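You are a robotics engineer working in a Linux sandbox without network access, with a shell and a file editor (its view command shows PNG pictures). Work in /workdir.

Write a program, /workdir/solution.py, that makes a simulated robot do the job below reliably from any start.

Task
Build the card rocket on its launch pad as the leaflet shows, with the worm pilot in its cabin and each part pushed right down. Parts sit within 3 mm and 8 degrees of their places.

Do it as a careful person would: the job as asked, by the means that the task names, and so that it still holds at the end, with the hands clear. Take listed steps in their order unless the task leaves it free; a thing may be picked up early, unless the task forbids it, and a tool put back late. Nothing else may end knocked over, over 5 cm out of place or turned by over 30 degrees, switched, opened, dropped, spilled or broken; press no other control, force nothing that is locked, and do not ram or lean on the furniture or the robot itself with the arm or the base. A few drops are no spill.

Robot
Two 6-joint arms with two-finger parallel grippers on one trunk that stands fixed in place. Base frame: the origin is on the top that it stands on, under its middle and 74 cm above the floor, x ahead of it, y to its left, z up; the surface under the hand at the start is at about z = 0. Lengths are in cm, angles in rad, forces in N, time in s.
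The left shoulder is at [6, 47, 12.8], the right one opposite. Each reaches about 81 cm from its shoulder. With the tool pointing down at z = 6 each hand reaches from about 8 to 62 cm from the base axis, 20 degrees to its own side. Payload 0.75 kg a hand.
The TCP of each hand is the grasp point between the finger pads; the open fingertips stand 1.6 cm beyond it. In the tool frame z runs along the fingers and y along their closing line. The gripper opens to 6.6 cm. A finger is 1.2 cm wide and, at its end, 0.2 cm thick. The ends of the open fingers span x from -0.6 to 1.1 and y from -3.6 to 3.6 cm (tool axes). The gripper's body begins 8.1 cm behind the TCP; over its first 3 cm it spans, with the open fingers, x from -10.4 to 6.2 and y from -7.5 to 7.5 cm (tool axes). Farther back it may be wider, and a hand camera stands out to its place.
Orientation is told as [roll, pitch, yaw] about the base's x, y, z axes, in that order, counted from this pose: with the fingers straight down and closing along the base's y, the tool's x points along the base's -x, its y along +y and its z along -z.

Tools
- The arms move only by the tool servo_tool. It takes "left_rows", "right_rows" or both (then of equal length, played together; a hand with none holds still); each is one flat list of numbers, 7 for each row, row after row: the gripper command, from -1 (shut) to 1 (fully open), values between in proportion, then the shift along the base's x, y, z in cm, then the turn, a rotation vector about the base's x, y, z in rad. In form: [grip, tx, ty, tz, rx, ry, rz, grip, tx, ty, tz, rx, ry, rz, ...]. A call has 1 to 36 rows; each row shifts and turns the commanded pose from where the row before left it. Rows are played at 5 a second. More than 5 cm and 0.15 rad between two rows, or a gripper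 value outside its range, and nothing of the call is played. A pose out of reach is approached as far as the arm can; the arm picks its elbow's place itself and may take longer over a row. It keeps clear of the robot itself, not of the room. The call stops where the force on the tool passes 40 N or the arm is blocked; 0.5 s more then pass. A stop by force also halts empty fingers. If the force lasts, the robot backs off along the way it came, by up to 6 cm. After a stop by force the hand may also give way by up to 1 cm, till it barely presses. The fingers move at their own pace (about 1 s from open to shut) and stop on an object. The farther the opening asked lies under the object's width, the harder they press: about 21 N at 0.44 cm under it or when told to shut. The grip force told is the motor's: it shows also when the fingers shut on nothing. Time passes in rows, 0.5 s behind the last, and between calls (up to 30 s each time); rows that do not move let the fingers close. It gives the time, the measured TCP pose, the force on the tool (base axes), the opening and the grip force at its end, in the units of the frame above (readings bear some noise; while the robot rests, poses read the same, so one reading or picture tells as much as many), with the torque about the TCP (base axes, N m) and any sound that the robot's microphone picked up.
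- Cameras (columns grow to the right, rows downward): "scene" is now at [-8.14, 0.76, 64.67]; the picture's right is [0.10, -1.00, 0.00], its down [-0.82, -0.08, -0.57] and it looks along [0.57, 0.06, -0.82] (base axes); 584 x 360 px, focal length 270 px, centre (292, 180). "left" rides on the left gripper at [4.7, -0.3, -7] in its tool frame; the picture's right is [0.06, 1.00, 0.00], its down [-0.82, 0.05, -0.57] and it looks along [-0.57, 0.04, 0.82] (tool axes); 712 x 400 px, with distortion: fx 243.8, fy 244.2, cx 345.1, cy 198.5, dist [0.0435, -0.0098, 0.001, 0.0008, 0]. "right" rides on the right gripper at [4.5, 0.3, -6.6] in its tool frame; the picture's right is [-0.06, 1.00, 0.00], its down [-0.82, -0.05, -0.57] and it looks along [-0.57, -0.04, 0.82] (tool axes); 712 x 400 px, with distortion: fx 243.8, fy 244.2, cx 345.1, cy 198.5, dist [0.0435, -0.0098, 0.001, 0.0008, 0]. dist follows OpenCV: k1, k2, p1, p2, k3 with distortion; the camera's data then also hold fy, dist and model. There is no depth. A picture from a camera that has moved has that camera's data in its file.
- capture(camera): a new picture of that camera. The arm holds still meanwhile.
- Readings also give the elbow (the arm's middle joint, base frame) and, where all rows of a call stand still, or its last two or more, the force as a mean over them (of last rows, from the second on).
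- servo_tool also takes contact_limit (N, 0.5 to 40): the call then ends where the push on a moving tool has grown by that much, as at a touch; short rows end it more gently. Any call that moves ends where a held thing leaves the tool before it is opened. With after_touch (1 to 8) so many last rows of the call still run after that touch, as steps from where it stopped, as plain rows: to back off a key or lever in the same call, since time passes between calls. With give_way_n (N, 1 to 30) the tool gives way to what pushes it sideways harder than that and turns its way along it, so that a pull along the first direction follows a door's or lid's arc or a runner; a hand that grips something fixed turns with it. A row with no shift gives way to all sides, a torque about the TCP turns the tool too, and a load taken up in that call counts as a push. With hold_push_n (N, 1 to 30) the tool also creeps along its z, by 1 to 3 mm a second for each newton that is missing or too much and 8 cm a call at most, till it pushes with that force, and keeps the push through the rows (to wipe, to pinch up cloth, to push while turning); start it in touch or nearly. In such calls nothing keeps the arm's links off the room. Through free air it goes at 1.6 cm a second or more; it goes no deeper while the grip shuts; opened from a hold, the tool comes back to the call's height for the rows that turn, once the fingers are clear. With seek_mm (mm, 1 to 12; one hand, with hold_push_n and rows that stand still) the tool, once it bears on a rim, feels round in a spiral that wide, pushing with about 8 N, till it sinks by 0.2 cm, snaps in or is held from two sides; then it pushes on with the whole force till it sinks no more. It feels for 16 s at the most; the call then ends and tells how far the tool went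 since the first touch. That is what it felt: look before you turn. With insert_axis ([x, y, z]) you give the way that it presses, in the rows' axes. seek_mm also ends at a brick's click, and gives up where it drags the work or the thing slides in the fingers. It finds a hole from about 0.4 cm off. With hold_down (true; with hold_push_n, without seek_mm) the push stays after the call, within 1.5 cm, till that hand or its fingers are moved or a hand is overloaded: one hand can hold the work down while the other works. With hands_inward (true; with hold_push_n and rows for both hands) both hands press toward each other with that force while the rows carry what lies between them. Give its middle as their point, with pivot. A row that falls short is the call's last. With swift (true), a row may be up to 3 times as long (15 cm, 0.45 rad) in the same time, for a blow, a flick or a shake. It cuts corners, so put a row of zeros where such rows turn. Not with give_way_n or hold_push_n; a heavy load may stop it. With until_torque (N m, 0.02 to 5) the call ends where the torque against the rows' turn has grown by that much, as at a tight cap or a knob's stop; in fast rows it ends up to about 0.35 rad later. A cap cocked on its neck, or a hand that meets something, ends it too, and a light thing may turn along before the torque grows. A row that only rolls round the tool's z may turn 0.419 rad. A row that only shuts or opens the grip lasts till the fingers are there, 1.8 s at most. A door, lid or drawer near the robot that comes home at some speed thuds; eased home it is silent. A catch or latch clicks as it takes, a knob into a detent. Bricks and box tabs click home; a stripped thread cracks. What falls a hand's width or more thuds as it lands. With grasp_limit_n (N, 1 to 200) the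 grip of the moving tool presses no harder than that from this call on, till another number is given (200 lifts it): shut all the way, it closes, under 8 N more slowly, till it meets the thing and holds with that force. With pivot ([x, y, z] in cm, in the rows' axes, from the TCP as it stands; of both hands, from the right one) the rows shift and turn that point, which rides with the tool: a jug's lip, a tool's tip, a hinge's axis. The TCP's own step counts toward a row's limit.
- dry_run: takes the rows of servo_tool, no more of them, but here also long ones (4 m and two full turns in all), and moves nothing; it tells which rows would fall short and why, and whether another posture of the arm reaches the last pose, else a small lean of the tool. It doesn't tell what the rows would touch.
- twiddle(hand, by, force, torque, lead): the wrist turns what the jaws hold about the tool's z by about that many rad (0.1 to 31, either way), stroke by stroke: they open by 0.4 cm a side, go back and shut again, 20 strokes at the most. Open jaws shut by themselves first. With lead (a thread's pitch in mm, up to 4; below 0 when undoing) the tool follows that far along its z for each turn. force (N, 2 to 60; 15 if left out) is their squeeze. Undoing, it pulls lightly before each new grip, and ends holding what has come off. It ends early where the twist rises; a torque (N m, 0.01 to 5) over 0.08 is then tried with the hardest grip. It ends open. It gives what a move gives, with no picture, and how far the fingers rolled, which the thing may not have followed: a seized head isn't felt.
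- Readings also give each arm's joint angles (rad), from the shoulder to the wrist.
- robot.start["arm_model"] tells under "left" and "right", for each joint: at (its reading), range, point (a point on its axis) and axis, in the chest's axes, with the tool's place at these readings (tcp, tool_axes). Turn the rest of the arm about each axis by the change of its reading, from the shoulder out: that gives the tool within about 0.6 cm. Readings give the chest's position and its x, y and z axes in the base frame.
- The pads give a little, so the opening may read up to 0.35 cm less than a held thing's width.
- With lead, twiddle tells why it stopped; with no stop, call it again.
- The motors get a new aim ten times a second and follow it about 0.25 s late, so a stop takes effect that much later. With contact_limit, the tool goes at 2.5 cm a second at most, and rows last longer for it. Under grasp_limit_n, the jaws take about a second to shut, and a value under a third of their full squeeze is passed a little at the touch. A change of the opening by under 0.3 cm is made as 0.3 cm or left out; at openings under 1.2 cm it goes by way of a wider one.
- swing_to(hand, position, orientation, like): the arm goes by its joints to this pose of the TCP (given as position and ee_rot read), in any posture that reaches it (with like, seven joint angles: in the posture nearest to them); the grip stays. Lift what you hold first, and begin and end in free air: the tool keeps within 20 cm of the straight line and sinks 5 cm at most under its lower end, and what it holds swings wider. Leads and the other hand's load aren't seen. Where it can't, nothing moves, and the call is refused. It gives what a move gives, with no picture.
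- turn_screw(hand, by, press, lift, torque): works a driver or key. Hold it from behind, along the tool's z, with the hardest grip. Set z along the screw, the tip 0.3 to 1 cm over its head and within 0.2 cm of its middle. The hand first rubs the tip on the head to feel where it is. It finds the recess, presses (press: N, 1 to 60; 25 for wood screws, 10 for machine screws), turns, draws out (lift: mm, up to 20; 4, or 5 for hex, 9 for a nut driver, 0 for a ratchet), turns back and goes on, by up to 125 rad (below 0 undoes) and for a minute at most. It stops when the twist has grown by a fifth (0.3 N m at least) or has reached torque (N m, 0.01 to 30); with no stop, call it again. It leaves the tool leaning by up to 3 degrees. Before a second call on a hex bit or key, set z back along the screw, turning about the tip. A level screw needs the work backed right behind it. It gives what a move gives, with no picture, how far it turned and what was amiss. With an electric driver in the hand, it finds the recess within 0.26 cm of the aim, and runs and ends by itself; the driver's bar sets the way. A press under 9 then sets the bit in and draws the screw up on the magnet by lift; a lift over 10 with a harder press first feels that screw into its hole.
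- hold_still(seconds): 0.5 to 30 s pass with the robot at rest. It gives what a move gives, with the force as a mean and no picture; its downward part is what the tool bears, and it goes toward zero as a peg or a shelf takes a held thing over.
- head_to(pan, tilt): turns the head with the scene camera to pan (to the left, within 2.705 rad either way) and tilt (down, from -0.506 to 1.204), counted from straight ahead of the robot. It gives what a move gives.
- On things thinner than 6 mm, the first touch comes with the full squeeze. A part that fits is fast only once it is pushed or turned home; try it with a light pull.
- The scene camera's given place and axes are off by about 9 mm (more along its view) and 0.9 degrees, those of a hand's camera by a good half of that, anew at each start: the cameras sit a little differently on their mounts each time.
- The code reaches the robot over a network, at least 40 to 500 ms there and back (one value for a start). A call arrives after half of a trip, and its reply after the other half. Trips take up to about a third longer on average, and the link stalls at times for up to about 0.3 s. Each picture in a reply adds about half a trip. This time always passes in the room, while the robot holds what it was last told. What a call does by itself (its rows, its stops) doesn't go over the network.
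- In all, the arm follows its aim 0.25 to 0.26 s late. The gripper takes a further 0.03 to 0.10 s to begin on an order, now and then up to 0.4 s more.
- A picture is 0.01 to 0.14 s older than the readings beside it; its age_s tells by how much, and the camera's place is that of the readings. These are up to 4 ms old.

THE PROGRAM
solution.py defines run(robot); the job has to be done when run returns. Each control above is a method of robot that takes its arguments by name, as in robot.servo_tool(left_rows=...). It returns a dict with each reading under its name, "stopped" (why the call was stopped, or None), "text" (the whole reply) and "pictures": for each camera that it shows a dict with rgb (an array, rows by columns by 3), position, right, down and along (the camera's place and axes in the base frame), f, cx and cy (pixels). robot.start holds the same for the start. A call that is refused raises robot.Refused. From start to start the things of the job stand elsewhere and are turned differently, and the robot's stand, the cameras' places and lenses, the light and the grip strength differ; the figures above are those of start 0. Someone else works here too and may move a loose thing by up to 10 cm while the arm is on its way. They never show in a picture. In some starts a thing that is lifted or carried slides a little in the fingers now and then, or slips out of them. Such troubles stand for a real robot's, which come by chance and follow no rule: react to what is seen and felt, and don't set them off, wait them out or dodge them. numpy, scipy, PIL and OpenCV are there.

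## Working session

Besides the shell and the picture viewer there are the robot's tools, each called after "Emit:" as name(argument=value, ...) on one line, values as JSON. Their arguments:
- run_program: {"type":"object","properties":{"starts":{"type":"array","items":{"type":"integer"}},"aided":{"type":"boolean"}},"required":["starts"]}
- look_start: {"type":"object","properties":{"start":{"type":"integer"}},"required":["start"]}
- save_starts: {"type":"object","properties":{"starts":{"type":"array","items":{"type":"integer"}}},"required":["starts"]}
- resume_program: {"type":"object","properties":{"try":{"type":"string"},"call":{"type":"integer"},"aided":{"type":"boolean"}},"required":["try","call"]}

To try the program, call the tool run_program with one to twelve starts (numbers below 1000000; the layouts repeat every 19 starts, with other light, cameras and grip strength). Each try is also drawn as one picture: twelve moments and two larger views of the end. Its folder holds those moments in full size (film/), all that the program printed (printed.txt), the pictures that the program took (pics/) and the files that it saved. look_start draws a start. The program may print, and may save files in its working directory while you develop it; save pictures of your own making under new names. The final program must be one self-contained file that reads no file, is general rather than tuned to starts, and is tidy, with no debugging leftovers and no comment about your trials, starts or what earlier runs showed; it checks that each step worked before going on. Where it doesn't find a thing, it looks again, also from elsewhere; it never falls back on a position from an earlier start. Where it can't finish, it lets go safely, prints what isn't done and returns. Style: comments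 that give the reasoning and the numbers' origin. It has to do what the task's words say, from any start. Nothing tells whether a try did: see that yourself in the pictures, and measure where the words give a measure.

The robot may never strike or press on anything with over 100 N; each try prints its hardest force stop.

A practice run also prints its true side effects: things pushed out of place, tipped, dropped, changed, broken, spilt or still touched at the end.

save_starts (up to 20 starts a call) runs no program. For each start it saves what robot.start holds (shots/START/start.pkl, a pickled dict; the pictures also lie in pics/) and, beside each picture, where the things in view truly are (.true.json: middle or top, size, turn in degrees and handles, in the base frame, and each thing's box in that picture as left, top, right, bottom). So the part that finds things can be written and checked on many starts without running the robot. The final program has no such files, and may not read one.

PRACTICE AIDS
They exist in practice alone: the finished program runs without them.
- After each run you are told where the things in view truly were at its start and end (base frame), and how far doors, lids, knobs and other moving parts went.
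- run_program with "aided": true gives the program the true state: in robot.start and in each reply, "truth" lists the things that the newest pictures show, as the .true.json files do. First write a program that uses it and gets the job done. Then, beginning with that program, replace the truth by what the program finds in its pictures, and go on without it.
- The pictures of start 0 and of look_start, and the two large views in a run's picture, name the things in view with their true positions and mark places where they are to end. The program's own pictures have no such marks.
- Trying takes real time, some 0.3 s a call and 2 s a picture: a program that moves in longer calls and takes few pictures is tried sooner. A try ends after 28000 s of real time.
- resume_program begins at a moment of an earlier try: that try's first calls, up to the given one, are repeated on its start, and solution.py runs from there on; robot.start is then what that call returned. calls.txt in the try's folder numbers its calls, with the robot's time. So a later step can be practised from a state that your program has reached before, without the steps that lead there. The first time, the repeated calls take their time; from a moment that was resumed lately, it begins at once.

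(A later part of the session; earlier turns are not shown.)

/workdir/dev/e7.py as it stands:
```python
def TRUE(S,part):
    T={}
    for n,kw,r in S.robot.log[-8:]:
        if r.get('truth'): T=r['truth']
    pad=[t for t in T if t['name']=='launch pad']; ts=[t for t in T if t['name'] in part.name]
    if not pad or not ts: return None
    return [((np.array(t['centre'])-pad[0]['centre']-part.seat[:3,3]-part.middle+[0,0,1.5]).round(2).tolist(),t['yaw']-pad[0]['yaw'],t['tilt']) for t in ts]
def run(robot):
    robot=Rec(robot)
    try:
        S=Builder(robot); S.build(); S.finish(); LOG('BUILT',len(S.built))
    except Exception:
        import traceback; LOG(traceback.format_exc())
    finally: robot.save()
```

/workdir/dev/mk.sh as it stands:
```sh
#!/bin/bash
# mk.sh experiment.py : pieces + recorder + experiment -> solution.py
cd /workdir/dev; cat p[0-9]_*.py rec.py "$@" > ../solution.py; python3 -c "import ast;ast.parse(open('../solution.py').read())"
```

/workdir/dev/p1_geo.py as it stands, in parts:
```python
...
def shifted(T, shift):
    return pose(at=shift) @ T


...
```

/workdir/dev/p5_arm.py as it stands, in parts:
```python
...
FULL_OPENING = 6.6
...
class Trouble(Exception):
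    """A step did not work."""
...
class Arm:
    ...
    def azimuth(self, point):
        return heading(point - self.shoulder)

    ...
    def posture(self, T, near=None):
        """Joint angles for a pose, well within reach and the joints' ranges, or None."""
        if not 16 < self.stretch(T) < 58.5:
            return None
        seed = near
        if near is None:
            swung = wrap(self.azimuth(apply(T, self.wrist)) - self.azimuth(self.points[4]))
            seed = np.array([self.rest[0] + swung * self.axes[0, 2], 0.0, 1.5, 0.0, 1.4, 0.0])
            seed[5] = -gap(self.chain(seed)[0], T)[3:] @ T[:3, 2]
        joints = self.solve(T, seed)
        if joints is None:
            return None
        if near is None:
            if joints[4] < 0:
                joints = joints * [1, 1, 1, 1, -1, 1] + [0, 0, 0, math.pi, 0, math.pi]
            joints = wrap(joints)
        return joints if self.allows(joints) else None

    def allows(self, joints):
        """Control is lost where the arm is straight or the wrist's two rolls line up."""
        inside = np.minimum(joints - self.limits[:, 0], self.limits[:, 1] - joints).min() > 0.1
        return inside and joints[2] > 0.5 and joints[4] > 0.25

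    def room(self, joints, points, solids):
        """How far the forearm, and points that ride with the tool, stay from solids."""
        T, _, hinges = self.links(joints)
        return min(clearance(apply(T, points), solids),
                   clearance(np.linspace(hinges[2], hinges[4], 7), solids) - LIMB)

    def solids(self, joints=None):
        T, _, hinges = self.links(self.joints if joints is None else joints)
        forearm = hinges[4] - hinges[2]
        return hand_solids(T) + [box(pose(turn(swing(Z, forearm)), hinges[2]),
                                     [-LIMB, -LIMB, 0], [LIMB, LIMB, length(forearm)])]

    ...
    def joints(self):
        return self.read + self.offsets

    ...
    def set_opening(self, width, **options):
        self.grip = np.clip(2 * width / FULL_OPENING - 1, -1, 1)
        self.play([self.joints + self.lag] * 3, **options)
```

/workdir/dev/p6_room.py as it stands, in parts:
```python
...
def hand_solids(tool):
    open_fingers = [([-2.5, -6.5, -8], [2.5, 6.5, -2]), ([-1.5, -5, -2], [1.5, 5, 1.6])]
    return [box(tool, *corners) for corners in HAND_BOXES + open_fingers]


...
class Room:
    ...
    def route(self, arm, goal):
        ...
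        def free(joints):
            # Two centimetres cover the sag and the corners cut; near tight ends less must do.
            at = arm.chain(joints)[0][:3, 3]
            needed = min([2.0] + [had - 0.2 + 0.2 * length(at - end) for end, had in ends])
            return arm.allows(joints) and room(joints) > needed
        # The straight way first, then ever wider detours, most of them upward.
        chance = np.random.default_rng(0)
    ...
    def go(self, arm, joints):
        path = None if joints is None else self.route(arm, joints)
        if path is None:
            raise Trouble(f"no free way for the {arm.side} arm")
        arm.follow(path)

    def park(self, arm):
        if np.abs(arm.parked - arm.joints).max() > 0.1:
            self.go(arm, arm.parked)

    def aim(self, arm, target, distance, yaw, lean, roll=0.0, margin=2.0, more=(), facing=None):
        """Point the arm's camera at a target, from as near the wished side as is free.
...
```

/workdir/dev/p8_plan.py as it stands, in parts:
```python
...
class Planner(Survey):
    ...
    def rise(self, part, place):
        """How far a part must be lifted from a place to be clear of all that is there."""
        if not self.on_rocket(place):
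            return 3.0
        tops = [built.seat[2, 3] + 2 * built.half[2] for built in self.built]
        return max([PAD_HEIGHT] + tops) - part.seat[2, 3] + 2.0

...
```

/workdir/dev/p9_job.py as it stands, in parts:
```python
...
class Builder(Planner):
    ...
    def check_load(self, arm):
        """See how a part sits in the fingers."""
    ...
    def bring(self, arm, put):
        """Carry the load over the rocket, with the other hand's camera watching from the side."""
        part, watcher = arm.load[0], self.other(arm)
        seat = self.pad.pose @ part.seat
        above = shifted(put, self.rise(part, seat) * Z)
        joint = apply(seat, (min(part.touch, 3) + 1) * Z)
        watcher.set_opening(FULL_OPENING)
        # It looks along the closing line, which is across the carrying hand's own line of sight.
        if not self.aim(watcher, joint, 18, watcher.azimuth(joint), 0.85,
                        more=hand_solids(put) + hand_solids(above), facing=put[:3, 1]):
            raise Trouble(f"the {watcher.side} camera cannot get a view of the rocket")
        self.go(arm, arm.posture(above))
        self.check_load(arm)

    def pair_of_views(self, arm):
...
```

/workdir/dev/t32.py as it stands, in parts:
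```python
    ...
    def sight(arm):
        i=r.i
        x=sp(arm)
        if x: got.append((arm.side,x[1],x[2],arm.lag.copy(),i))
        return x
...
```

```bash
cd /workdir/dev; python3 - <<'EOF'
s=open('p5_arm.py').read()
s=s.replace('''        return joints if self.allows(joints) else None

    def allows(self, joints):
        """Control is lost where the arm is straight or the wrist's two rolls line up."""
        inside = np.minimum(joints - self.limits[:, 0], self.limits[:, 1] - joints).min() > 0.1
        return inside and joints[2] > 0.5 and joints[4] > 0.25
''','''        return joints if self.leeway(joints) > 0 else None

    def leeway(self, joints):
        """How far a posture is from the stops, a straight elbow and the wrist's rolls in line."""
        inside = np.minimum(joints - self.limits[:, 0], self.limits[:, 1] - joints).min()
        return min(inside - 0.1, joints[2] - 0.5, joints[4] - 0.25)
''')
open('p5_arm.py','w').write(s)
s=open('p6_room.py').read()
s=s.replace('''            return arm.allows(joints) and room(joints) > needed
''','''            return arm.leeway(joints) > min(arm.leeway(start), 0) and room(joints) > needed
''')
open('p6_room.py','w').write(s)
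s=open('p9_job.py').read()
s=s.replace('''        watcher.set_opening(FULL_OPENING)
        # It looks along the closing line, which is across the carrying hand's own line of sight.
        if not self.aim(watcher, joint, 18, watcher.azimuth(joint), 0.85,
                        more=hand_solids(put) + hand_solids(above), facing=put[:3, 1]):
            raise Trouble(f"the {watcher.side} camera cannot get a view of the rocket")
        self.go(arm, arm.posture(above))
        self.check_load(arm)
''','''        self.park(watcher)
        self.go(arm, arm.posture(above))
        self.check_load(arm)
        watcher.set_opening(FULL_OPENING)
        # It looks along the closing line, which is across the carrying hand's own line of sight.
        if not self.aim(watcher, joint, 18, watcher.azimuth(joint), 0.85,
                        more=arm.solids(arm.posture(put, arm.joints)), facing=put[:3, 1]):
            raise Trouble(f"the {watcher.side} camera cannot get a view of the rocket")
''')
s=s.replace('''        above = shifted(put, self.rise(part, seat) * Z)
''','')
s=s.replace("self.go(arm, arm.posture(above))","self.go(arm, arm.posture(shifted(put, self.rise(part, seat) * Z)))")
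open('p9_job.py','w').write(s)
EOF
./mk.sh e7.py; (python3 t51.py 0 2 4 6 8 10 12 14 16 18 > /tmp/a.txt 2>&1 & python3 t51.py 1 3 5 7 9 11 13 15 17 > /tmp/b.txt 2>&1; wait); cat /tmp/a.txt /tmp/b.txt | sort -n
```

```text
0 11s l c0.0 T11 L11 f0.65 | r c0.1 T6 L6 f0.82 | l c0.1 T21 L11 f0.72 | r c0.4 T11 L11 f0.66 | r c0.4 T11 L11 f0.62 | l c0.1 T23 L23 f0.86 | r c0.2 T17 L17 f0.76
1 14s l c0.0 T17 L17 f0.79 | r c0.0 T11 L11 f0.60 | l c0.0 T17 L17 f0.66 | r c0.3 T6 L6 f0.66 | r c0.1 T6 L6 f0.67 | l c0.2 T29 L29 f0.72 | r c0.1 T6 L6 f0.70
2 11s r c0.0 T11 L11 f0.67 | r c0.1 T11 L11 f0.92 | l c0.1 T17 L17 f0.70 | r c0.5 T10 L11 f0.72 | r c0.5 T17 L17 f0.63 | l c0.3 T34 L34 f0.83 | r c0.3 T17 L17 f0.70
3 13s r c0.0 T11 L11 f0.67 | r c0.1 T6 L6 f0.77 | l c0.9 T44 L46 f0.72 | r c0.3 T6 L6 f0.66 | r c0.2 T0 L0 f0.67 | r c0.1 T17 L17 f0.74 | r c0.1 T6 L6 f0.78
4 21s r c0.0 T11 L11 f0.70 | r c0.0 T6 L6 f0.75 | l c0.3 T15 L2 ASIDE tilt90 -> r c0.9 T44 L46 f0.79 | r c0.3 T6 L6 f0.69 | r c0.3 T0 L0 f0.69 | r c0.2 T29 L29 f0.76 | r c0.1 T6 L6 f0.83
5 11s l c0.1 T17 L17 f0.85 | r c0.0 T11 L11 f0.77 | l c0.0 T17 L17 f0.67 | r c0.4 T11 L11 f0.73 | r c0.2 T17 L17 f0.66 | l c0.2 T29 L29 f0.77 | r c0.2 T17 L17 f0.74
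6 16s l c0.0 T11 L11 f0.68 | r c0.1 T6 L6 f0.69 | l c0.0 T17 L11 f0.74 | r c0.3 T6 L6 f0.65 | r c0.2 T0 L0 f0.77 | l c0.1 T23 L23 f0.82 | r c0.1 T11 L11 f0.72
7 12s r c0.0 T11 L11 f0.68 | r c0.1 T6 L6 f0.71 | l c0.1 T17 L17 f0.64 | r c0.4 T6 L6 f0.66 | r c0.2 T0 L0 f0.67 | r c0.1 T23 L23 f0.72 | r c0.1 T6 L6 f0.71
8 22s l c0.0 T11 L11 f0.67 | r c0.1 T6 L6 f0.69 | l c0.0 T11 L11 f0.67 | r c0.3 T6 L6 f0.69 | r c0.4 T3 L4 ASIDE tilt90 -> r c1.2 T50 L40 f0.66 | l c0.1 T28 L17 f0.75 | r c0.1 T11 L11 f0.72
9 16s r c0.0 T11 L11 f0.72 | r c0.1 T6 L6 f0.74 | l c0.1 T23 L23 f0.73 | r c0.3 T6 L6 f0.79 | r c1.2 T38 L52 f0.71 | l c0.3 T34 L34 f0.69 | r c0.1 T6 L6 f0.67
10 14s l c0.0 T11 L11 f0.68 | r c0.1 T6 L6 f0.69 | l c0.0 T11 L11 f0.74 | r c0.3 T6 L6 f0.73 | r c0.2 T0 L0 f0.65 | l c0.1 T23 L23 f0.75 | r c1.9 T49 L57 f0.65
11 10s l c0.0 T11 L11 f0.71 | r c0.1 T11 L11 f0.83 | l c0.1 T21 L11 f0.67 | r c0.4 T11 L11 f0.74 | r c0.4 T11 L11 f0.77 | l c0.1 T23 L23 f0.82 | r c0.3 T17 L17 f0.74
12 8s l c0.0 T11 L11 f0.70 | r c0.0 T11 L11 f0.72 | l c0.0 T11 L11 f0.73 | r c1.8 T42 L52 f0.83 | r c0.4 T11 L11 f0.61 | l c0.1 T23 L23 f0.81 | r c0.2 T17 L17 f0.72
13 20s r c0.0 T11 L11 f0.69 | r c0.1 T6 L6 f0.66 | l c0.1 T23 L23 f0.73 | r c0.4 T11 L11 f0.64 | r c0.9 T2 L4 ASIDE tilt90 -> r c1.2 T44 L46 f0.69 | l c0.5 T35 L34 f0.68 | r c0.1 T6 L6 f0.80
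14 15s l c0.0 T11 L11 f0.70 | r c0.1 T6 L6 f0.71 | l c0.0 T11 L11 f0.73 | r c0.3 T6 L6 f0.62 | r c0.3 T6 L6 f0.79 | l c0.0 T17 L17 f0.76 | r c2.0 T50 L57 f0.65
15 15s r c0.0 T11 L11 f0.70 | r c0.0 T6 L6 f0.75 | l c0.1 T23 L23 f0.75 | r c0.3 T6 L6 f0.65 | r c0.2 T0 L0 f0.64 | l c0.4 T34 L34 f0.73 | r c0.1 T6 L6 f0.65
16 13s l c0.0 T17 L17 f0.71 | r c0.0 T11 L11 f0.46 | l c0.0 T17 L17 f0.52 | r c0.3 T6 L6 f0.67 | r c0.1 T6 L6 f0.82 | l c0.2 T29 L29 f0.83 | r c0.1 T6 L6 f0.67
17 9s l c0.0 T11 L11 f0.68 | r c0.0 T11 L11 f0.91 | l c0.0 T15 L6 f0.65 | r c0.5 T17 L17 f0.72 | r c0.5 T17 L17 f0.89 | l c0.0 T17 L17 f0.92 | r c0.6 T6 L23 f0.78
18 7s r c0.0 T11 L11 f0.71 | r c0.1 T11 L11 f0.70 | l c0.0 T17 L17 f0.69 | r c1.8 T33 L57 f0.92 | r c0.3 T6 L6 f0.76 | l c0.1 T23 L23 f0.78 | r c1.9 T52 L57 f0.93
```

Emit:
run_program(starts=[23,27,29,37], aided=true)

```text
start 23: the program ran to its end; ended at 966 s after 648 calls; force stops 0; side effects: none; picture: runs/021_start23/film.png
truly, at the start (base frame, cm): launch pad middle [34.1, -7.6, 2.4], turned -91.0 degrees; fin card middle [20.8, 0.7, 3.6], turned -91.0 degrees; fin card middle [20.5, -15.3, 3.6], turned -91.0 degrees; slit tube middle [9.5, 7.5, 2.4], turned -2.0 degrees; cabin deck middle [37.9, -26.0, 2.7], turned 176.0 degrees; worm pilot middle [22.9, -28.7, 3.4], turned 7.0 degrees; cabin tube middle [35.5, 10.1, 4.1], turned 126.0 degrees; nose cone middle [24.6, -23.1, 4.2], turned 5.0 degrees; rocket project board middle [41.6, -7.8, 1.2], turned -91.0 degrees; rocket leaflet middle [57.5, -8.2, 14.2], turned -91.0 degrees
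truly, at the end (base frame, cm): launch pad middle [34.0, -7.9, 2.4], turned -92.0 degrees; fin card middle [34.0, -8.0, 5.4], turned -92.0 degrees; fin card middle [34.0, -7.9, 5.4], turned 178.0 degrees; slit tube middle [34.0, -7.9, 8.4], turned 179.0 degrees; cabin deck middle [27.3, -35.6, 2.6], turned 77.0 degrees; worm pilot middle [23.5, -35.6, 1.7], turned -85.0 degrees; cabin tube middle [23.1, -35.7, 2.4], turned 92.0 degrees; nose cone middle [24.6, -23.1, 4.2], turned 5.0 degrees; blue tape gun middle [26.3, 62.7, 2.9], turned 5.0 degrees; rocket project board middle [41.6, -7.8, 1.2], turned -91.0 degrees; rocket leaflet middle [57.5, -8.2, 14.2], turned -91.0 degrees
Setback: the fingers did not get the cabin deck.
Setback: the worm pilot has come off the rocket.
Setback: the right arm stopped: out of reach.
Setback: the worm pilot is not in sight.
Setback: the worm pilot is not in sight.
Setback: the right arm stopped: out of reach.
Setback: the right arm stopped: out of reach.
Setback: the right arm stopped: out of reach.
Setback: the worm pilot is not in sight.
Not in place: worm pilot, cabin tube, nose cone.

start 27: the program ran to its end; ended at 1966 s after 1539 calls; force stops 0; side effects: none; picture: runs/021_start27/film.png
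truly, at the start (base frame, cm): launch pad middle [26.0, -1.2, 2.4], turned -92.0 degrees; fin card middle [12.8, 7.3, 3.6], turned -92.0 degrees; fin card middle [12.3, -8.7, 3.6], turned -92.0 degrees; slit tube middle [31.8, 13.6, 4.5], turned 74.0 degrees; cabin deck middle [34.0, -19.8, 2.7], turned 102.0 degrees; worm pilot middle [16.7, -26.4, 1.1], turned -11.0 degrees; cabin tube middle [26.5, 24.0, 3.7], turned 51.0 degrees; nose cone middle [17.2, -16.6, 4.2], turned -153.0 degrees; rocket leaflet middle [49.4, -2.0, 14.2], turned -92.0 degrees; rocket project board middle [33.5, -1.4, 1.2], turned -92.0 degrees
truly, at the end (base frame, cm): launch pad middle [26.0, -1.1, 2.4], turned -92.0 degrees; fin card middle [26.0, -1.2, 5.4], turned -92.0 degrees; fin card middle [26.1, -1.2, 5.4], turned 178.0 degrees; slit tube middle [26.0, -1.2, 8.4], turned 88.0 degrees; cabin deck middle [26.0, -1.2, 12.3], turned 161.0 degrees; worm pilot middle [26.1, -1.2, 15.5], turned -87.0 degrees; cabin tube middle [26.0, -1.2, 16.2], turned -4.0 degrees; nose cone middle [26.0, -1.2, 21.5], turned 155.0 degrees; rocket project board middle [33.5, -1.4, 1.2], turned -92.0 degrees; rocket leaflet middle [49.4, -2.0, 14.2], turned -92.0 degrees; blue tape gun middle [21.4, 67.7, 2.9], turned 5.0 degrees
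Setback: the worm pilot does not sit right.
Setback: the left arm stopped: stopped in row 2 (left hand): the held thing left the tool; the commanded pose is now the measured one.
Setback: the right arm stopped: stopped in row 2 (right hand): the held thing left the tool; the commanded pose is now the measured one.
Setback: the worm pilot does not go in.
Setback: the left arm stopped: stopped in row 2 (left hand): the held thing left the tool; the commanded pose is now the measured one.
Setback: the right arm stopped: stopped in row 1 (right hand): the held thing left the tool; the commanded pose is now the measured one.
Setback: the right arm stopped: stopped in row 3 (right hand): the held thing left the tool; the commanded pose is now the measured one.
Setback: the right arm stopped: stopped in row 1 (right hand): the held thing left the tool; the commanded pose is now the measured one.
Setback: the right arm stopped: stopped in row 3 (right hand): the held thing left the tool; the commanded pose is now the measured one.
Setback: the right arm stopped: stopped in row 3 (right hand): the held thing left the tool; the commanded pose is now the measured one.
Setback: the right arm stopped: stopped in row 3 (right hand): the held thing left the tool; the commanded pose is now the measured one.
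Setback: the left arm stopped: stopped in row 1 (left hand): the held thing left the tool; the commanded pose is now the measured one.
Setback: the left arm stopped: stopped in row 1 (left hand): the held thing left the tool; the commanded pose is now the measured one.
Setback: the left arm stopped: stopped in row 3 (left hand): the held thing left the tool; the commanded pose is now the measured one.
The rocket is built.

start 29: the program ran to its end; ended at 601 s after 442 calls; force stops 0; side effects: none; picture: runs/021_start29/film.png
truly, at the start (base frame, cm): launch pad middle [28.7, -2.5, 2.4], turned -90.0 degrees; fin card middle [15.2, 5.5, 3.6], turned -90.0 degrees; fin card middle [15.2, -10.5, 3.6], turned -90.0 degrees; slit tube middle [27.9, 18.5, 4.5], turned 114.0 degrees; cabin deck middle [37.3, -21.9, 2.7], turned 165.0 degrees; worm pilot middle [19.6, -26.7, 2.5], turned 102.0 degrees; cabin tube middle [19.4, 16.7, 4.1], turned -58.0 degrees; nose cone middle [2.7, -16.5, 2.0], turned 72.0 degrees; rocket leaflet middle [52.1, -2.5, 14.2], turned -90.0 degrees; rocket project board middle [36.2, -2.5, 1.2], turned -90.0 degrees
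truly, at the end (base frame, cm): launch pad middle [28.7, -2.4, 2.4], turned -90.0 degrees; fin card middle [28.7, -2.3, 5.4], turned -90.0 degrees; fin card middle [28.7, -2.3, 5.4], turned 180.0 degrees; slit tube middle [28.7, -2.3, 8.4], turned 90.0 degrees; cabin deck middle [28.7, -2.3, 12.3], turned -132.0 degrees; worm pilot middle [28.7, -2.2, 15.5], turned -85.0 degrees; cabin tube middle [28.7, -2.3, 16.2], turned -91.0 degrees; nose cone middle [28.7, -2.2, 21.5], turned -4.0 degrees; rocket project board middle [36.2, -2.5, 1.2], turned -90.0 degrees; rocket leaflet middle [52.1, -2.5, 14.2], turned -90.0 degrees; blue tape gun middle [21.4, 67.7, 2.9], turned 5.0 degrees
The rocket is built.

start 37: the program ran to its end; ended at 838 s after 482 calls; force stops 0; side effects: none; picture: runs/021_start37/film.png
truly, at the start (base frame, cm): launch pad middle [33.7, -2.5, 2.4], turned -90.0 degrees; fin card middle [20.2, 5.5, 3.6], turned -90.0 degrees; fin card middle [20.2, -10.5, 3.6], turned -90.0 degrees; slit tube middle [33.0, 25.1, 3.6], turned 13.0 degrees; cabin deck middle [30.6, -26.7, 2.3], turned 173.0 degrees; worm pilot middle [25.7, -19.5, 3.4], turned -90.0 degrees; cabin tube middle [27.5, 13.5, 4.1], turned 54.0 degrees; nose cone middle [21.5, -32.4, 2.0], turned -119.0 degrees; rocket project board middle [41.2, -2.5, 1.2], turned -90.0 degrees; rocket leaflet middle [57.1, -2.5, 14.2], turned -90.0 degrees
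truly, at the end (base frame, cm): launch pad middle [33.7, -2.5, 2.4], turned -90.0 degrees; fin card middle [33.7, -2.4, 5.4], turned -90.0 degrees; fin card middle [33.7, -2.4, 5.4], turned 180.0 degrees; slit tube middle [33.7, -2.4, 8.4], turned 0.0 degrees; cabin deck middle [33.6, -2.4, 12.3], turned 141.0 degrees; worm pilot middle [33.7, -2.5, 15.5], turned -90.0 degrees; cabin tube middle [33.6, -2.4, 16.2], turned 90.0 degrees; nose cone middle [21.5, -32.4, 2.0], turned -119.0 degrees; rocket project board middle [41.2, -2.5, 1.2], turned -90.0 degrees; blue tape gun middle [26.3, 67.7, 2.9], turned 5.0 degrees; rocket leaflet middle [57.1, -2.5, 14.2], turned -90.0 degrees
Setback: the right arm stopped: out of reach.
Setback: the right arm stopped: out of reach.
Setback: the right arm stopped: out of reach.
Setback: the right arm stopped: out of reach.
Setback: the right arm stopped: out of reach.
Setback: the right arm stopped: out of reach.
Setback: the right arm stopped: out of reach.
Setback: the right arm stopped: out of reach.
Not in place: nose cone.
```

```bash
cd /workdir; grep -E "placed|TROUBLE|Error|plan|took|inspect|hover|in hand" runs/021_start23/out.txt | cut -c1-210
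```

```text
[39] inspect red fin card 0.946 [20.385  0.571  3.658] 0.322
[41] inspect red fin card 0.912 [20.389  0.603  3.716] 0.389
[41] plan red fin card right 0.018 take [ 0.002  0.204 -0.979] put [ 0.006  0.199 -0.98 ] [-0.029 -0.98  -0.199] at [33.645 -7.719  3.   ] 1.0 116 1
[45] hover 0.795 [-0.045  0.057  0.066  0.001 -0.001 -0.   ]
[56] took [-0.042  0.027  0.323] 0.21
[92] placed red fin card [ 0.099 -0.017 -0.014] 0.228 -0.014 [([0.0, 0.1, 0.0], 0.0, 1), ([-13.5, -7.4, -1.8], 1.0, 0)]
[98] inspect orange fin card 0.789 [ 19.943 -15.28    3.665] 0.812
[100] inspect orange fin card 0.797 [ 19.976 -15.312   3.664] 0.343
[100] plan orange fin card right 0.05 take [ 0.005  0.193 -0.981] put [ 0.194 -0.009 -0.981] [-0.98   0.034 -0.195] at [33.445 -7.936  3.031] 1.0 224 1
[103] hover 0.851 [-0.072 -0.016  0.023 -0.002 -0.001  0.   ]
[108] took [-0.028 -0.    -0.074] 0.18
[157] placed orange fin card [0.048 0.    0.011] 0.83 -0.366 [([-0.1, 0.0, 0.0], 0.0, 0), ([-0.1, 0.0, 0.0], 270.0, 0)]
[163] inspect slit tube 0.914 [8.995 7.453 2.521] 90.028
[165] inspect slit tube 0.913 [9.053 7.416 2.491] 89.91
[165] plan slit tube right 0.982 take [-0.     0.622 -0.783] put [ 0.027  0.785 -0.619] [0.025 0.619 0.785] at [33.432 -7.93   4.808] 1.0 680 9
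[165] plan slit tube left 1.194 take [-0.188 -0.696 -0.693] put [-0.213 -0.683 -0.698] [ 0.203  0.668 -0.716] at [33.432 -7.93   4.808] 1.0 672 17
[165] plan slit tube left 0.908 take [ 0.    -0.697 -0.717] put [-0.028 -0.715 -0.699] [ 0.023  0.699 -0.715] at [33.432 -7.93   4.808] 1.0 664 3
[165] plan slit tube left 1.121 take [ 0.188 -0.696 -0.693] put [ 0.159 -0.697 -0.699] [ 0.158 -0.681  0.715] at [33.432 -7.93   4.808] 1.0 652 23
[165] plan slit tube left 0.912 take [ 0.603 -0.348 -0.717] put [-0.028 -0.715 -0.699] [ 0.023  0.699 -0.715] at [33.432 -7.93   4.808] 1.0 588 2
[165] plan slit tube left 1.012 take [ 0.622  0.    -0.783] put [-0.03  -0.781 -0.624] [ 0.021  0.624 -0.781] at [33.432 -7.93   4.808] 1.0 624 3
[165] plan slit tube right 0.999 take [ 0.468  0.27  -0.841] put [ 0.029  0.843 -0.538] [0.022 0.537 0.843] at [33.432 -7.93   4.808] 1.0 696 8
[165] plan slit tube right 0.884 take [ 0.348  0.603 -0.717] put [ 0.024  0.719 -0.694] [0.027 0.694 0.72 ] at [33.432 -7.93   4.808] 1.0 712 1
[165] plan slit tube left 0.454 take [-0.133 -0.256 -0.958] put [ 0.158 -0.24  -0.958] [ 0.525  0.842 -0.124] at [27.495 13.711  3.3  ] 0.0 4896 34
[168] hover 0.858 [-0.089 -0.046  0.017  0.002 -0.001 -0.002]
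[175] took [ 0.083 -0.009  0.008] 4.59
[177] in hand 0.786 [ 0.004  0.091  0.42   0.02  -0.069  0.005] 4.62
[179] in hand 0.795 [ 0.003 -0.001 -0.018 -0.     0.003  0.001] 4.6
[194] inspect slit tube 0.962 [26.269 10.384  3.386] 89.978
[196] inspect slit tube 0.898 [26.346 10.38   3.367] 89.903
[196] plan slit tube right 0.896 take [ 0.348  0.602 -0.719] put [ 0.706  0.117 -0.698] [0.69  0.109 0.716] at [33.432 -7.93   4.808] 1.0 712 1
[200] hover 0.878 [ 0.129  0.17  -0.155  0.005  0.015  0.001]
[212] took [-0.233 -0.098  0.471] 4.54
[214] in hand 0.746 [-0.193  0.015  0.044 -0.007 -0.01  -0.004] 4.54
[216] in hand 0.746 [-0.001 -0.006 -0.018  0.03  -0.002 -0.026] 4.54
[254] placed slit tube [-0.049  0.015 -0.021] 0.311 0.331 [([0.0, 0.0, 0.0], 271.0, 0)]
[260] inspect cabin deck 0.904 [ 37.309 -26.133   2.671] 0.401
[262] inspect cabin deck 0.898 [ 37.33  -26.081   2.699] 0.284
[262] plan cabin deck right 0.319 take [ 0.09   0.053 -0.994] put [ 0.049  0.084 -0.995] [-0.496 -0.863 -0.097] at [33.436 -8.053 10.535] 1.0 6048 140
[265] hover 0.862 [ 0.016 -0.04  -0.013 -0.002  0.002 -0.   ]
[270] took [0.047 0.142 0.079] 0.0
[271] TROUBLE the fingers did not get the cabin deck
[280] inspect cabin deck 0.872 [ 40.933 -19.383   2.68 ] 0.664
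[282] inspect cabin deck 0.872 [ 40.87  -19.385   2.736] 0.293
[282] plan cabin deck right 0.342 take [ 0.006  0.104 -0.995] put [ 0.052  0.082 -0.995] [-0.527 -0.844 -0.097] at [33.436 -8.053 10.535] 1.0 5760 154
[285] hover 0.908 [-0.008 -0.008 -0.024 -0.006  0.002 -0.   ]
[291] took [0.034 0.039 0.098] 5.12
[293] in hand 0.758 [-0.057 -0.006  0.091 -0.001 -0.002  0.   ] 5.12
[295] in hand 0.714 [-0.006 -0.014  0.006  0.007 -0.004 -0.001] 5.12
[329] placed cabin deck [-0.024  0.003 -0.043] 0.177 0.0 [([0.0, 0.0, -0.05], 240.0, 0)]
[335] inspect worm pilot 0.925 [ 21.95  -28.555   3.739] 4.569
[337] inspect worm pilot 0.787 [ 22.143 -28.699   3.472] 0.68
[337] plan worm pilot right 0.067 take [ 0.007  0.09  -0.996] put [ 0.094 -0.01  -0.995] [-0.991  0.099 -0.095] at [33.511 -7.919 13.023] 1.0 504 2
[340] hover 0.77 [ 0.049  0.004  0.134  0.013 -0.003  0.044]
[345] took [0.117 0.1   0.055] 2.01
[347] in hand 0.707 [-0.07  -0.014  0.206  0.005 -0.011 -0.021] 2.01
[349] in hand 0.882 [ 0.04   0.019 -0.024 -0.004  0.006  0.   ] 2.01
[375] placed worm pilot [ 0.092  0.104 -0.078] 1.235 1.387 [([0.0, -0.1, 0.0], 0.0, 0)]
[381] inspect cabin tube 0.987 [35.074 10.02   4.161] 0.144
[383] inspect cabin tube 0.974 [35.142 10.007  4.114] 0.215
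[383] plan cabin tube right 0.227 take [ 0.121  0.464 -0.878] put [ 0.389  0.274 -0.879] [-0.715 -0.512 -0.476] at [33.547 -7.851 12.99 ] 1.0 2144 1
[387] hover 0.901 [ 0.049  0.04  -0.065 -0.002 -0.001 -0.03 ]
[393] took [0.092 0.064 0.533] 4.58
[395] in hand 0.867 [-0.045 -0.025  0.319 -0.006  0.023 -0.005] 4.58
[397] in hand 0.734 [ 0.367  0.004  0.425 -0.031  0.035 -0.052] 4.53
[447] placed cabin tube [-0.145  0.104  0.056] 2.941 0.357 [([-0.1, 0.0, 0.1], 180.0, 3)]
[467] TROUBLE the worm pilot has come off the rocket
[475] inspect worm pilot 0.125 [45.17  -6.573  1.916] 90.783
[480] inspect worm pilot 0.208 [ 39.86  -49.764   2.43 ] 0.342
[500] TROUBLE the right arm stopped: out of reach
[507] inspect worm pilot 0.2 [ 39.048 -49.61    2.337] 2.606
[512] inspect worm pilot 0.197 [ 40.038 -50.119   2.382] 2.15
[533] inspect worm pilot 0.018 [32.851 -8.728 14.707] 1.096
[533] TROUBLE the worm pilot is not in sight
[558] inspect worm pilot 0.03 [32.611 -9.613 14.508] 2.43
[558] TROUBLE the worm pilot is not in sight
[579] TROUBLE the right arm stopped: out of reach
[600] TROUBLE the right arm stopped: out of reach
[621] TROUBLE the right arm stopped: out of reach
[646] inspect worm pilot 0.0 [42.206 -8.871  3.4  ] 0.0
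[646] TROUBLE the worm pilot is not in sight
```

View /workdir/runs/021_start23/film.png

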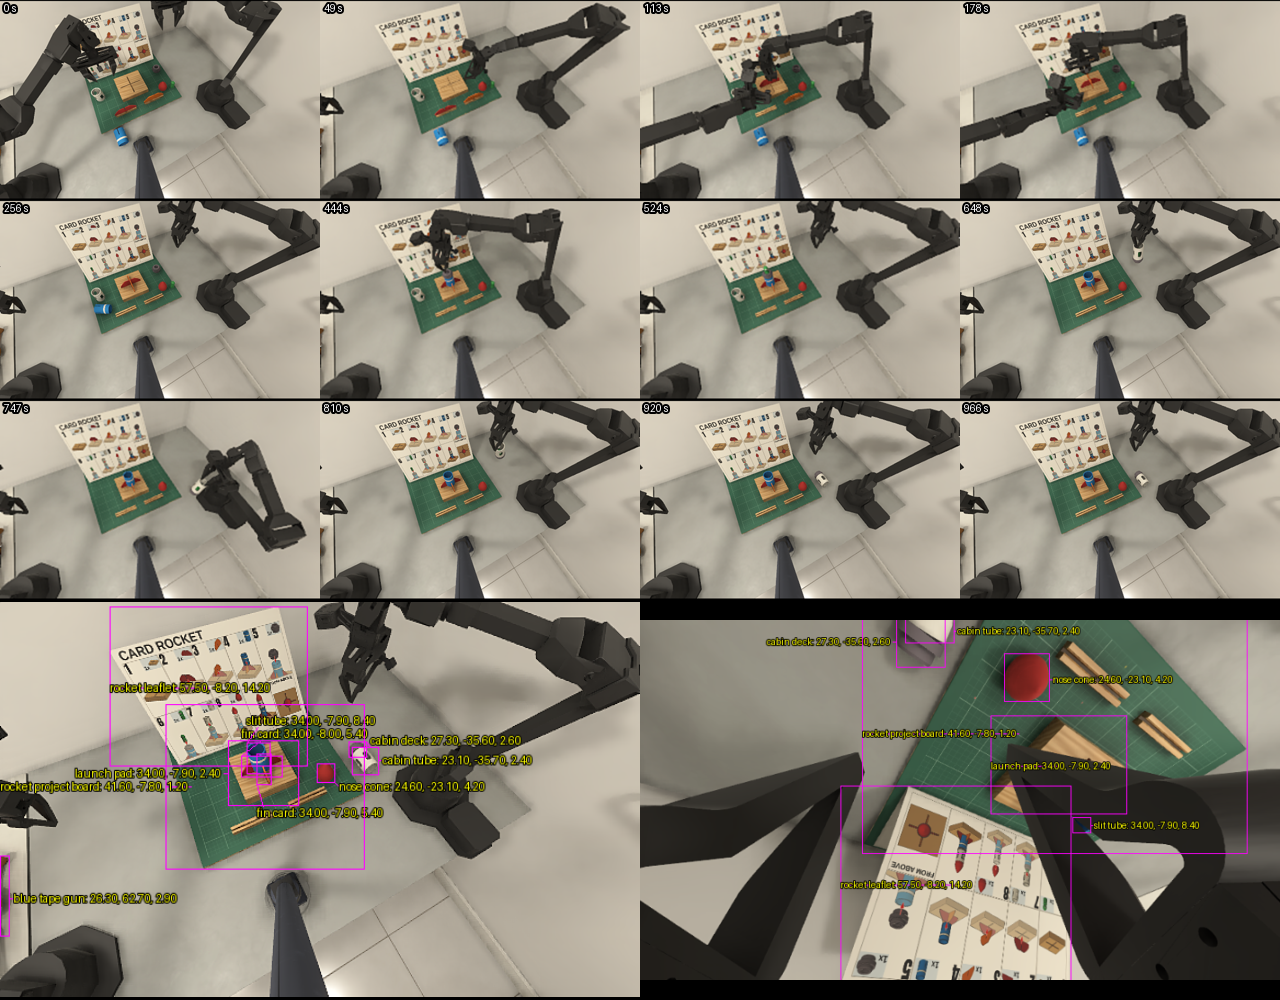

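```bash
cd /workdir; awk -F'[][]' '$2>=397 && $2<=467' runs/021_start23/out.txt | grep -v spot | cut -c1-200
```

```text
[397] in hand 0.734 [ 0.367  0.004  0.425 -0.031  0.035 -0.052] 4.53
[401] measure 1.00/25 0.98/62 0.50/15 0.87/52 0.85/168 0.93/147 pad [-0.069  0.025 -0.017 -0.     0.003 -0.006] part [-0.055 -0.056  0.185  0.005 -0.016  0.   ] side [-0.014  0.095 -0.105]
[401] off [-0.517 -0.241 -7.827] [ 0.045 -0.005 -0.07 ]
[407] settled [-0.015  0.031 -0.11 ] [-0.013  0.006  0.   ]
[409] measure 0.98/48 1.00/59 0.00/0 0.25/8 0.93/174 0.91/138 pad [ 0.177  0.038 -0.169  0.003 -0.001  0.005] part [ 0.06   0.067 -0.165 -0.002  0.014 -0.004] side [ 0.077  0.036 -0.26 ]
[409] off [ 0.077 -0.07  -2.414] [-0.012 -0.011  0.009]
[420] settled [-0.036  0.027  0.755] [ 0.024 -0.011 -0.007]
[422] measure 0.90/69 0.98/61 0.00/0 0.00/0 0.93/181 0.91/146 pad [-0.002  0.027 -0.01   0.001  0.001 -0.   ] part [ 0.007  0.014 -0.023  0.001  0.002  0.003] side [ 0.092  0.079 -0.238]
[422] off [-0.034  0.025 -0.781] [ 0.024 -0.015 -0.01 ]
[426] settled [ 0.05  -0.011 -0.048] [-0.005  0.004  0.006]
[428] measure 0.92/53 1.00/61 0.00/0 0.00/0 0.93/174 0.92/133 pad [ 0.004  0.023 -0.031 -0.004 -0.    -0.002] part [-0.    -0.003  0.008  0.    -0.001 -0.001] side [ 0.094  0.099 -0.264]
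[428] off [ 0.049  0.067 -1.638] [-0.006  0.008  0.004]
[429] push 0 [ 0.009  0.012 -1.519] [-0.008  0.01   0.002] [2.3 7.5 2.2]
[430] push 0 [-0.045  0.007 -1.364] [-0.011  0.011  0.003] [3.  5.9 2.7]
[431] push 0 [-0.057  0.056 -1.193] [-0.012  0.012  0.006] [3.4 5.8 3.2]
[432] push 0 [-0.056  0.079 -0.968] [-0.013  0.014  0.007] [4.1 5.2 3.8]
[433] push 0 [-0.042 -0.104 -0.891] [-0.018  0.018  0.004] [1.5 4.6 4.5]
[434] push 0 [-0.094 -0.117 -0.725] [-0.019  0.023 -0.001] [3.5 6.3 7.7]
[435] push 1 [-0.092 -0.072 -0.658] [-0.023  0.026  0.001] [3.  5.1 8.5]
[436] push 9 [-0.026  0.021 -0.469] [-0.025  0.028  0.002] [1.2 0.  0.7]
[437] push 0 [-0.04  -0.034 -0.45 ] [-0.026  0.029 -0.   ] [3.  5.1 8.1]
[438] push 0 [-0.07  -0.068 -0.315] [-0.03   0.031  0.001] [2.6 4.3 7.9]
[439] push 0 [-0.041 -0.065 -0.174] [-0.031  0.032  0.   ] [2.3 3.6 8.1]
[440] push 1 [-0.117 -0.098  0.049] [-0.034  0.035  0.001] [ 2.7  5.7 10.3]
[443] measure 1.00/54 0.98/63 0.00/0 0.00/0 0.96/183 0.90/155 pad [-0.092 -0.077  0.174 -0.002 -0.003  0.   ] part [-0.259 -0.138  0.24  -0.007  0.01   0.001] side [-0.002 -0.031 -0.006]
[443] off [-0.05  -0.084 -0.042] [-0.035  0.033 -0.004]
[447] measure 0.98/53 0.98/63 0.19/11 0.00/0 0.92/142 0.92/196 pad [-0.065 -0.023  0.044  0.     0.002 -0.002] part [-0.063 -0.033  0.104  0.035 -0.032  0.   ] side [-0.022  0.008 -0.099]
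[447] placed cabin tube [-0.145  0.104  0.056] 2.941 0.357 [([-0.1, 0.0, 0.1], 180.0, 3)]
[453] settled [ 0.04  -0.045  0.077] [ 0.002  0.002 -0.003]
[454] push 0 [ 0.049 -0.052 -3.458] [ 0.003  0.001 -0.003] [2.2 2.3 4.4]
[455] push 0 [ 0.06  -0.011 -3.093] [ 0.005 -0.    -0.003] [0.9 2.7 4. ]
[456] push 0 [ 0.016 -0.068 -2.949] [ 0.002  0.002 -0.003] [0.4 2.5 4.6]
[457] push 1 [-0.028 -0.095 -2.589] [ 0.001  0.003 -0.003] [ 3.5  6.8 10.6]
[458] push 2 [-0.077 -0.097 -2.522] [-0.004  0.007 -0.004] [ 5.1  9.4 14.8]
[459] push 3 [-0.002 -0.022 -2.489] [-0.01   0.01  -0.004] [ 5.5  9.8 15.7]
[460] push 4 [ 0.021  0.032 -2.598] [-0.019  0.017 -0.004] [ 5.6  9.  18.7]
[461] push 5 [ 0.004  0.008 -2.593] [-0.024  0.021 -0.005] [ 4.9  8.1 20.6]
[467] measure 0.89/102 1.00/64 0.00/59 0.00/0 0.23/183 0.37/219 pad [-0.047 -0.033  0.066  0.005 -0.006  0.003] part [-0.074  0.178  0.162  0.045 -0.055  0.048] side [ 0.036  0.077 -0.06 ]
[467] measure 0.94/97 0.98/63 0.00/65 0.00/0 0.32/152 0.48/202 pad [-0.048 -0.032  0.071  0.005 -0.007  0.003] part [-0.187 -0.24   0.004  0.037 -0.054 -0.057] side [ 0.001  0.056 -0.072]
[467] measure 0.91/101 0.98/64 0.00/48 0.00/0 0.31/175 0.47/208 pad [-0.05  -0.033  0.074  0.004 -0.007  0.003] part [-0.01   0.09  -0.005  0.043 -0.061 -0.067] side [ 0.016  0.069 -0.072]
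[467] measure 0.89/103 0.98/64 0.00/21 0.00/0 0.29/186 0.44/205 pad [-0.048 -0.035  0.072  0.005 -0.005  0.003] part [-0.064 -0.24  -0.011 -0.014  0.01  -0.056] side [ 0.046  0.074 -0.047]
[467] TROUBLE the worm pilot has come off the rocket
```

```bash
cd /workdir; grep -E "placed|TROUBLE|Error|plan|took" runs/021_start27/out.txt | cut -c1-170 | grep -v "plan worm pilot.*13\.0.*" | cut -c1-150
```

```text
[41] plan red fin card left 0.009 take [-0.009 -0.19  -0.982] put [-0.005 -0.199 -0.98 ] [ 0.027  0.98  -0.199] at [25.955 -1.032  3.   ] 1.0 132 2
[50] took [-0.085 -0.108  0.012] 0.21
[80] placed red fin card [ 0.143  0.008 -0.022] 0.43 0.083 [([0.0, 0.0, 0.0], 0.0, 1), ([-13.7, -7.6, -1.8], 0.0, 0)]
[88] plan orange fin card right 0.063 take [-0.002  0.098 -0.995] put [ 0.094 -0.    -0.996] [-0.995  0.029 -0.094] at [25.906 -1.015  3.005] 1.0 252 
[97] took [0.037 0.036 0.018] 0.18
[161] placed orange fin card [ 0.04  -0.13   0.092] 1.794 -0.291 [([0.0, 0.0, 0.0], 0.0, 0), ([0.1, 0.0, 0.0], 270.0, 0)]
[169] plan slit tube left 0.004 take [ 0.092 -0.173 -0.981] put [ 0.12  -0.151 -0.981] [-0.625  0.757 -0.193] at [25.954 -1.203  4.795] 1.0 2280 1
[177] took [ 0.139 -0.032  0.067] 4.62
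[217] placed slit tube [ 0.076  0.021 -0.005] 0.239 -0.135 [([0.0, 0.1, 0.0], 180.0, 0)]
[225] plan cabin deck right 0.327 take [ 0.082  0.07  -0.994] put [-0.023  0.104 -0.994] [ 0.227 -0.968 -0.106] at [25.934 -1.127 10.605] 1.0 6300 142
[237] took [-0.009 -0.089  0.231] 5.07
[280] placed cabin deck [ 0.204 -0.05   0.017] 0.791 0.0 [([0.1, 0.1, -0.05], 254.0, 0)]
[300] placed cabin deck [0.197 0.029 0.007] 0.747 0.0 [([0.1, 0.2, -0.05], 254.0, 0)]
[309] plan worm pilot right 1.184 take [-0.     0.697 -0.717] put [ 0.013  0.72  -0.694] [-0.025 -0.693 -0.72 ] at [26.087 -1.048 12.968] 1.0 140 24
[309] plan worm pilot right 1.488 take [-0.27   0.468 -0.841] put [ 0.017  0.844 -0.537] [0.022 0.536 0.844] at [26.087 -1.048 12.968] 1.0 143 30
[309] plan worm pilot right 1.798 take [-0.468  0.27  -0.841] put [ 0.017  0.844 -0.537] [0.022 0.536 0.844] at [26.087 -1.048 12.968] 1.0 130 30
[309] plan worm pilot right 2.075 take [-0.468 -0.27  -0.841] put [ 0.017  0.844 -0.537] [0.022 0.536 0.844] at [26.087 -1.048 12.968] 1.0 122 30
[309] plan worm pilot right 1.691 take [-0.    -0.54  -0.841] put [ 0.017  0.844 -0.537] [0.022 0.536 0.844] at [26.087 -1.048 12.968] 1.0 140 24
[309] plan worm pilot right 1.14 take [ 0.348  0.603 -0.717] put [ 0.013  0.72  -0.694] [0.025 0.693 0.72 ] at [26.087 -1.048 12.968] 1.0 122 28
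[309] plan worm pilot right 0.535 take [ 0.     0.028 -1.   ] put [ 0.137  0.002 -0.991] [-0.492 -0.868 -0.07 ] at [ 33.152 -17.023   1.99 ] 0.0 3168 
[318] took [0.04  0.042 0.169] 1.98
[340] plan worm pilot right 1.07 take [ 0.317  0.573 -0.755] put [ 0.117  0.708 -0.697] [0.113 0.687 0.717] at [ 31.902 -19.188   0.9  ] 1.0 1512 30
[356] took [-0.002 -0.048  0.342] 2.04
[380] plan worm pilot right 0.189 take [ 0.008 -0.019 -1.   ] put [-0.009  0.005 -1.   ] [ 0.804 -0.594 -0.01 ] at [26.087 -1.048 12.968] 1.0 539 1
[389] took [ 0.124 -0.028  0.267] 1.98
[479] placed worm pilot [ 0.04  -0.316 -0.068] 0.906 19.631 [([0.1, 0.1, 0.0], 3.0, 0)]
[479] TROUBLE the worm pilot does not sit right
[489] plan worm pilot left 0.002 take [ 0.108 -0.17  -0.979] put [ 0.075 -0.166 -0.983] [-0.43   0.884 -0.182] at [26.016 -1.006 12.946] 1.0 643 1
[498] took [ 0.021 -0.018  0.25 ] 1.98
[538] placed worm pilot [ 0.088 -0.215 -0.083] 0.54 -0.574 [([0.0, 0.1, 0.0], -5.0, 0)]
[557] placed worm pilot [ 0.11  -0.194 -0.068] 0.5 -1.568 [([0.0, 0.1, 0.0], -5.0, 0)]
[574] TROUBLE the left arm stopped: stopped in row 2 (left hand): the held thing left the tool; the commanded pose is now the measured one
[594] took [0.047 0.023 0.545] 1.98
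[631] placed worm pilot [ 0.042 -0.197 -0.114] 0.664 0.447 [([0.1, 0.2, 0.0], 4.0, 0)]
[645] TROUBLE the right arm stopped: stopped in row 2 (right hand): the held thing left the tool; the commanded pose is now the measured one
[666] took [0.122 0.015 0.511] 1.98
[783] TROUBLE the worm pilot does not go in
[789] plan worm pilot left 0.364 take [ 0.012 -0.178 -0.984] put [ 0.002 -0.177 -0.984] [-0.04   0.983 -0.177] at [25.92  -1.094 12.987] 1.0 1 1
[847] placed worm pilot [ 0.129 -0.179 -0.042] 1.201 -1.071 [([-0.2, 0.3, 0.0], -1.0, 0)]
[862] TROUBLE the left arm stopped: stopped in row 2 (left hand): the held thing left the tool; the commanded pose is now the measured one
[873] plan worm pilot right 0.001 take [ 0.06   0.195 -0.979] put [ 0.062  0.19  -0.98 ] [-0.283 -0.938 -0.2  ] at [25.844 -1.001 12.998] 1.0 641 1
[882] took [0.093 0.03  0.342] 1.98
[928] placed worm pilot [ 0.017 -0.177 -0.077] 0.971 0.279 [([0.0, 0.1, 0.0], 0.0, 0)]
[936] plan cabin tube left 0.168 take [ 0.285 -0.24  -0.928] put [ 0.155 -0.246 -0.957] [-0.498  0.817 -0.291] at [26.034 -1.127 13.011] 1.0 2028 11
[947] took [0.048 0.002 0.203] 4.56
[980] placed cabin tube [0.208 0.012 0.002] 0.659 -0.819 [([-0.1, 0.1, -0.0], 89.0, 0)]
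[999] placed cabin tube [ 0.23   0.017 -0.026] 0.711 -0.911 [([-0.1, 0.1, -0.0], 89.0, 0)]
[1020] placed cabin tube [ 0.213  0.02  -0.023] 0.563 -0.722 [([-0.1, 0.1, -0.0], 89.0, 0)]
[1028] plan nose cone right 0.112 take [ 0.093  0.172 -0.981] put [ 0.094  0.189 -0.978] [-0.448 -0.869 -0.211] at [25.825 -1.234 18.221] 1.0 6900 36
[1037] took [ 0.194 -0.069  0.212] 4.59
[1065] placed nose cone [ 0.279  0.01  -0.021] 0.704 0.0 [([-0.1, 0.1, 0.0], -59.0, 0)]
[1080] TROUBLE the right arm stopped: stopped in row 1 (right hand): the held thing left the tool; the commanded pose is now the measured one
[1082] TROUBLE the right arm stopped: stopped in row 3 (right hand): the held thing left the tool; the commanded pose is now the measured one
[1090] plan nose cone right 0.199 take [ 0.011  0.198 -0.98 ] put [ 0.115  0.177 -0.978] [-0.556 -0.804 -0.211] at [26.012 -1.248 18.184] 1.0 6120 58
[1099] took [ 0.038 -0.019  0.218] 4.65
[1126] placed nose cone [ 0.306  0.057 -0.008] 0.872 0.0 [([0.0, 0.0, 0.0], -82.0, 0)]
[1147] placed nose cone [ 0.295  0.001 -0.003] 0.58 0.0 [([0.1, 0.0, 0.0], -80.0, 0)]
[1163] TROUBLE the right arm stopped: stopped in row 1 (right hand): the held thing left the tool; the commanded pose is now the measured one
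[1166] TROUBLE the right arm stopped: stopped in row 3 (right hand): the held thing left the tool; the commanded pose is now the measured one
[1174] plan nose cone right 0.229 take [ 0.161  0.113 -0.98 ] put [ 0.082  0.189 -0.979] [-0.43  -0.879 -0.206] at [26.137 -1.262 18.196] 1.0 6108 65
[1182] took [-0.052 -0.012  0.314] 4.65
[1210] placed nose cone [ 0.304  0.042 -0.046] 0.509 0.0 [([0.1, 0.0, 0.0], -42.0, 0)]
[1228] TROUBLE the right arm stopped: stopped in row 3 (right hand): the held thing left the tool; the commanded pose is now the measured one
[1240] plan nose cone right 0.28 take [-0.087  0.177 -0.98 ] put [ 0.106  0.176 -0.979] [-0.555 -0.806 -0.205] at [26.167 -1.236 18.235] 1.0 6120 72
[1249] took [-0.102 -0.034  0.191] 4.62
[1281] placed nose cone [0.304 0.042 0.002] 0.876 0.0 [([0.1, 0.0, 0.0], 252.0, 0)]
[1299] TROUBLE the right arm stopped: stopped in row 3 (right hand): the held thing left the tool; the commanded pose is now the measured one
[1311] plan nose cone left 0.306 take [ 0.157 -0.249 -0.956] put [ 0.153 -0.238 -0.959] [-0.519  0.807 -0.283] at [26.186 -1.251 18.192] 1.0 6120 74
[1321] took [-0.01  -0.006  0.413] 4.65
[1356] placed nose cone [ 0.251  0.007 -0.001] 0.514 0.0 [([0.1, 0.1, 0.0], 247.0, 0)]
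[1369] TROUBLE the left arm stopped: stopped in row 1 (left hand): the held thing left the tool; the commanded pose is now the measured one
[1382] plan nose cone left 0.313 take [ 0.047 -0.29  -0.956] put [ 0.184 -0.22  -0.958] [-0.607  0.741 -0.287] at [26.003 -1.187 18.211] 1.0 6072 76
[1392] took [-0.03  -0.055  0.399] 4.59
[1433] placed nose cone [ 0.326  0.074 -0.   ] 1.604 0.0 [([0.0, 0.0, 0.0], -83.0, 0)]
[1458] placed nose cone [0.295 0.086 0.073] 1.0 0.0 [([0.1, -0.1, 0.0], -83.0, 0)]
[1474] TROUBLE the left arm stopped: stopped in row 1 (left hand): the held thing left the tool; the commanded pose is now the measured one
[1476] TROUBLE the left arm stopped: stopped in row 3 (left hand): the held thing left the tool; the commanded pose is now the measured one
[1485] plan nose cone left 0.266 take [ 0.26  -0.133 -0.956] put [ 0.152 -0.232 -0.961] [-0.511  0.813 -0.277] at [26.065 -1.425 18.115] 1.0 6120 52
[1499] took [-0.02   0.003  0.386] 4.65
[1538] placed nose cone [0.155 0.011 0.024] 0.895 0.0 [([0.0, -0.1, 0.0], 247.0, 0)]
```

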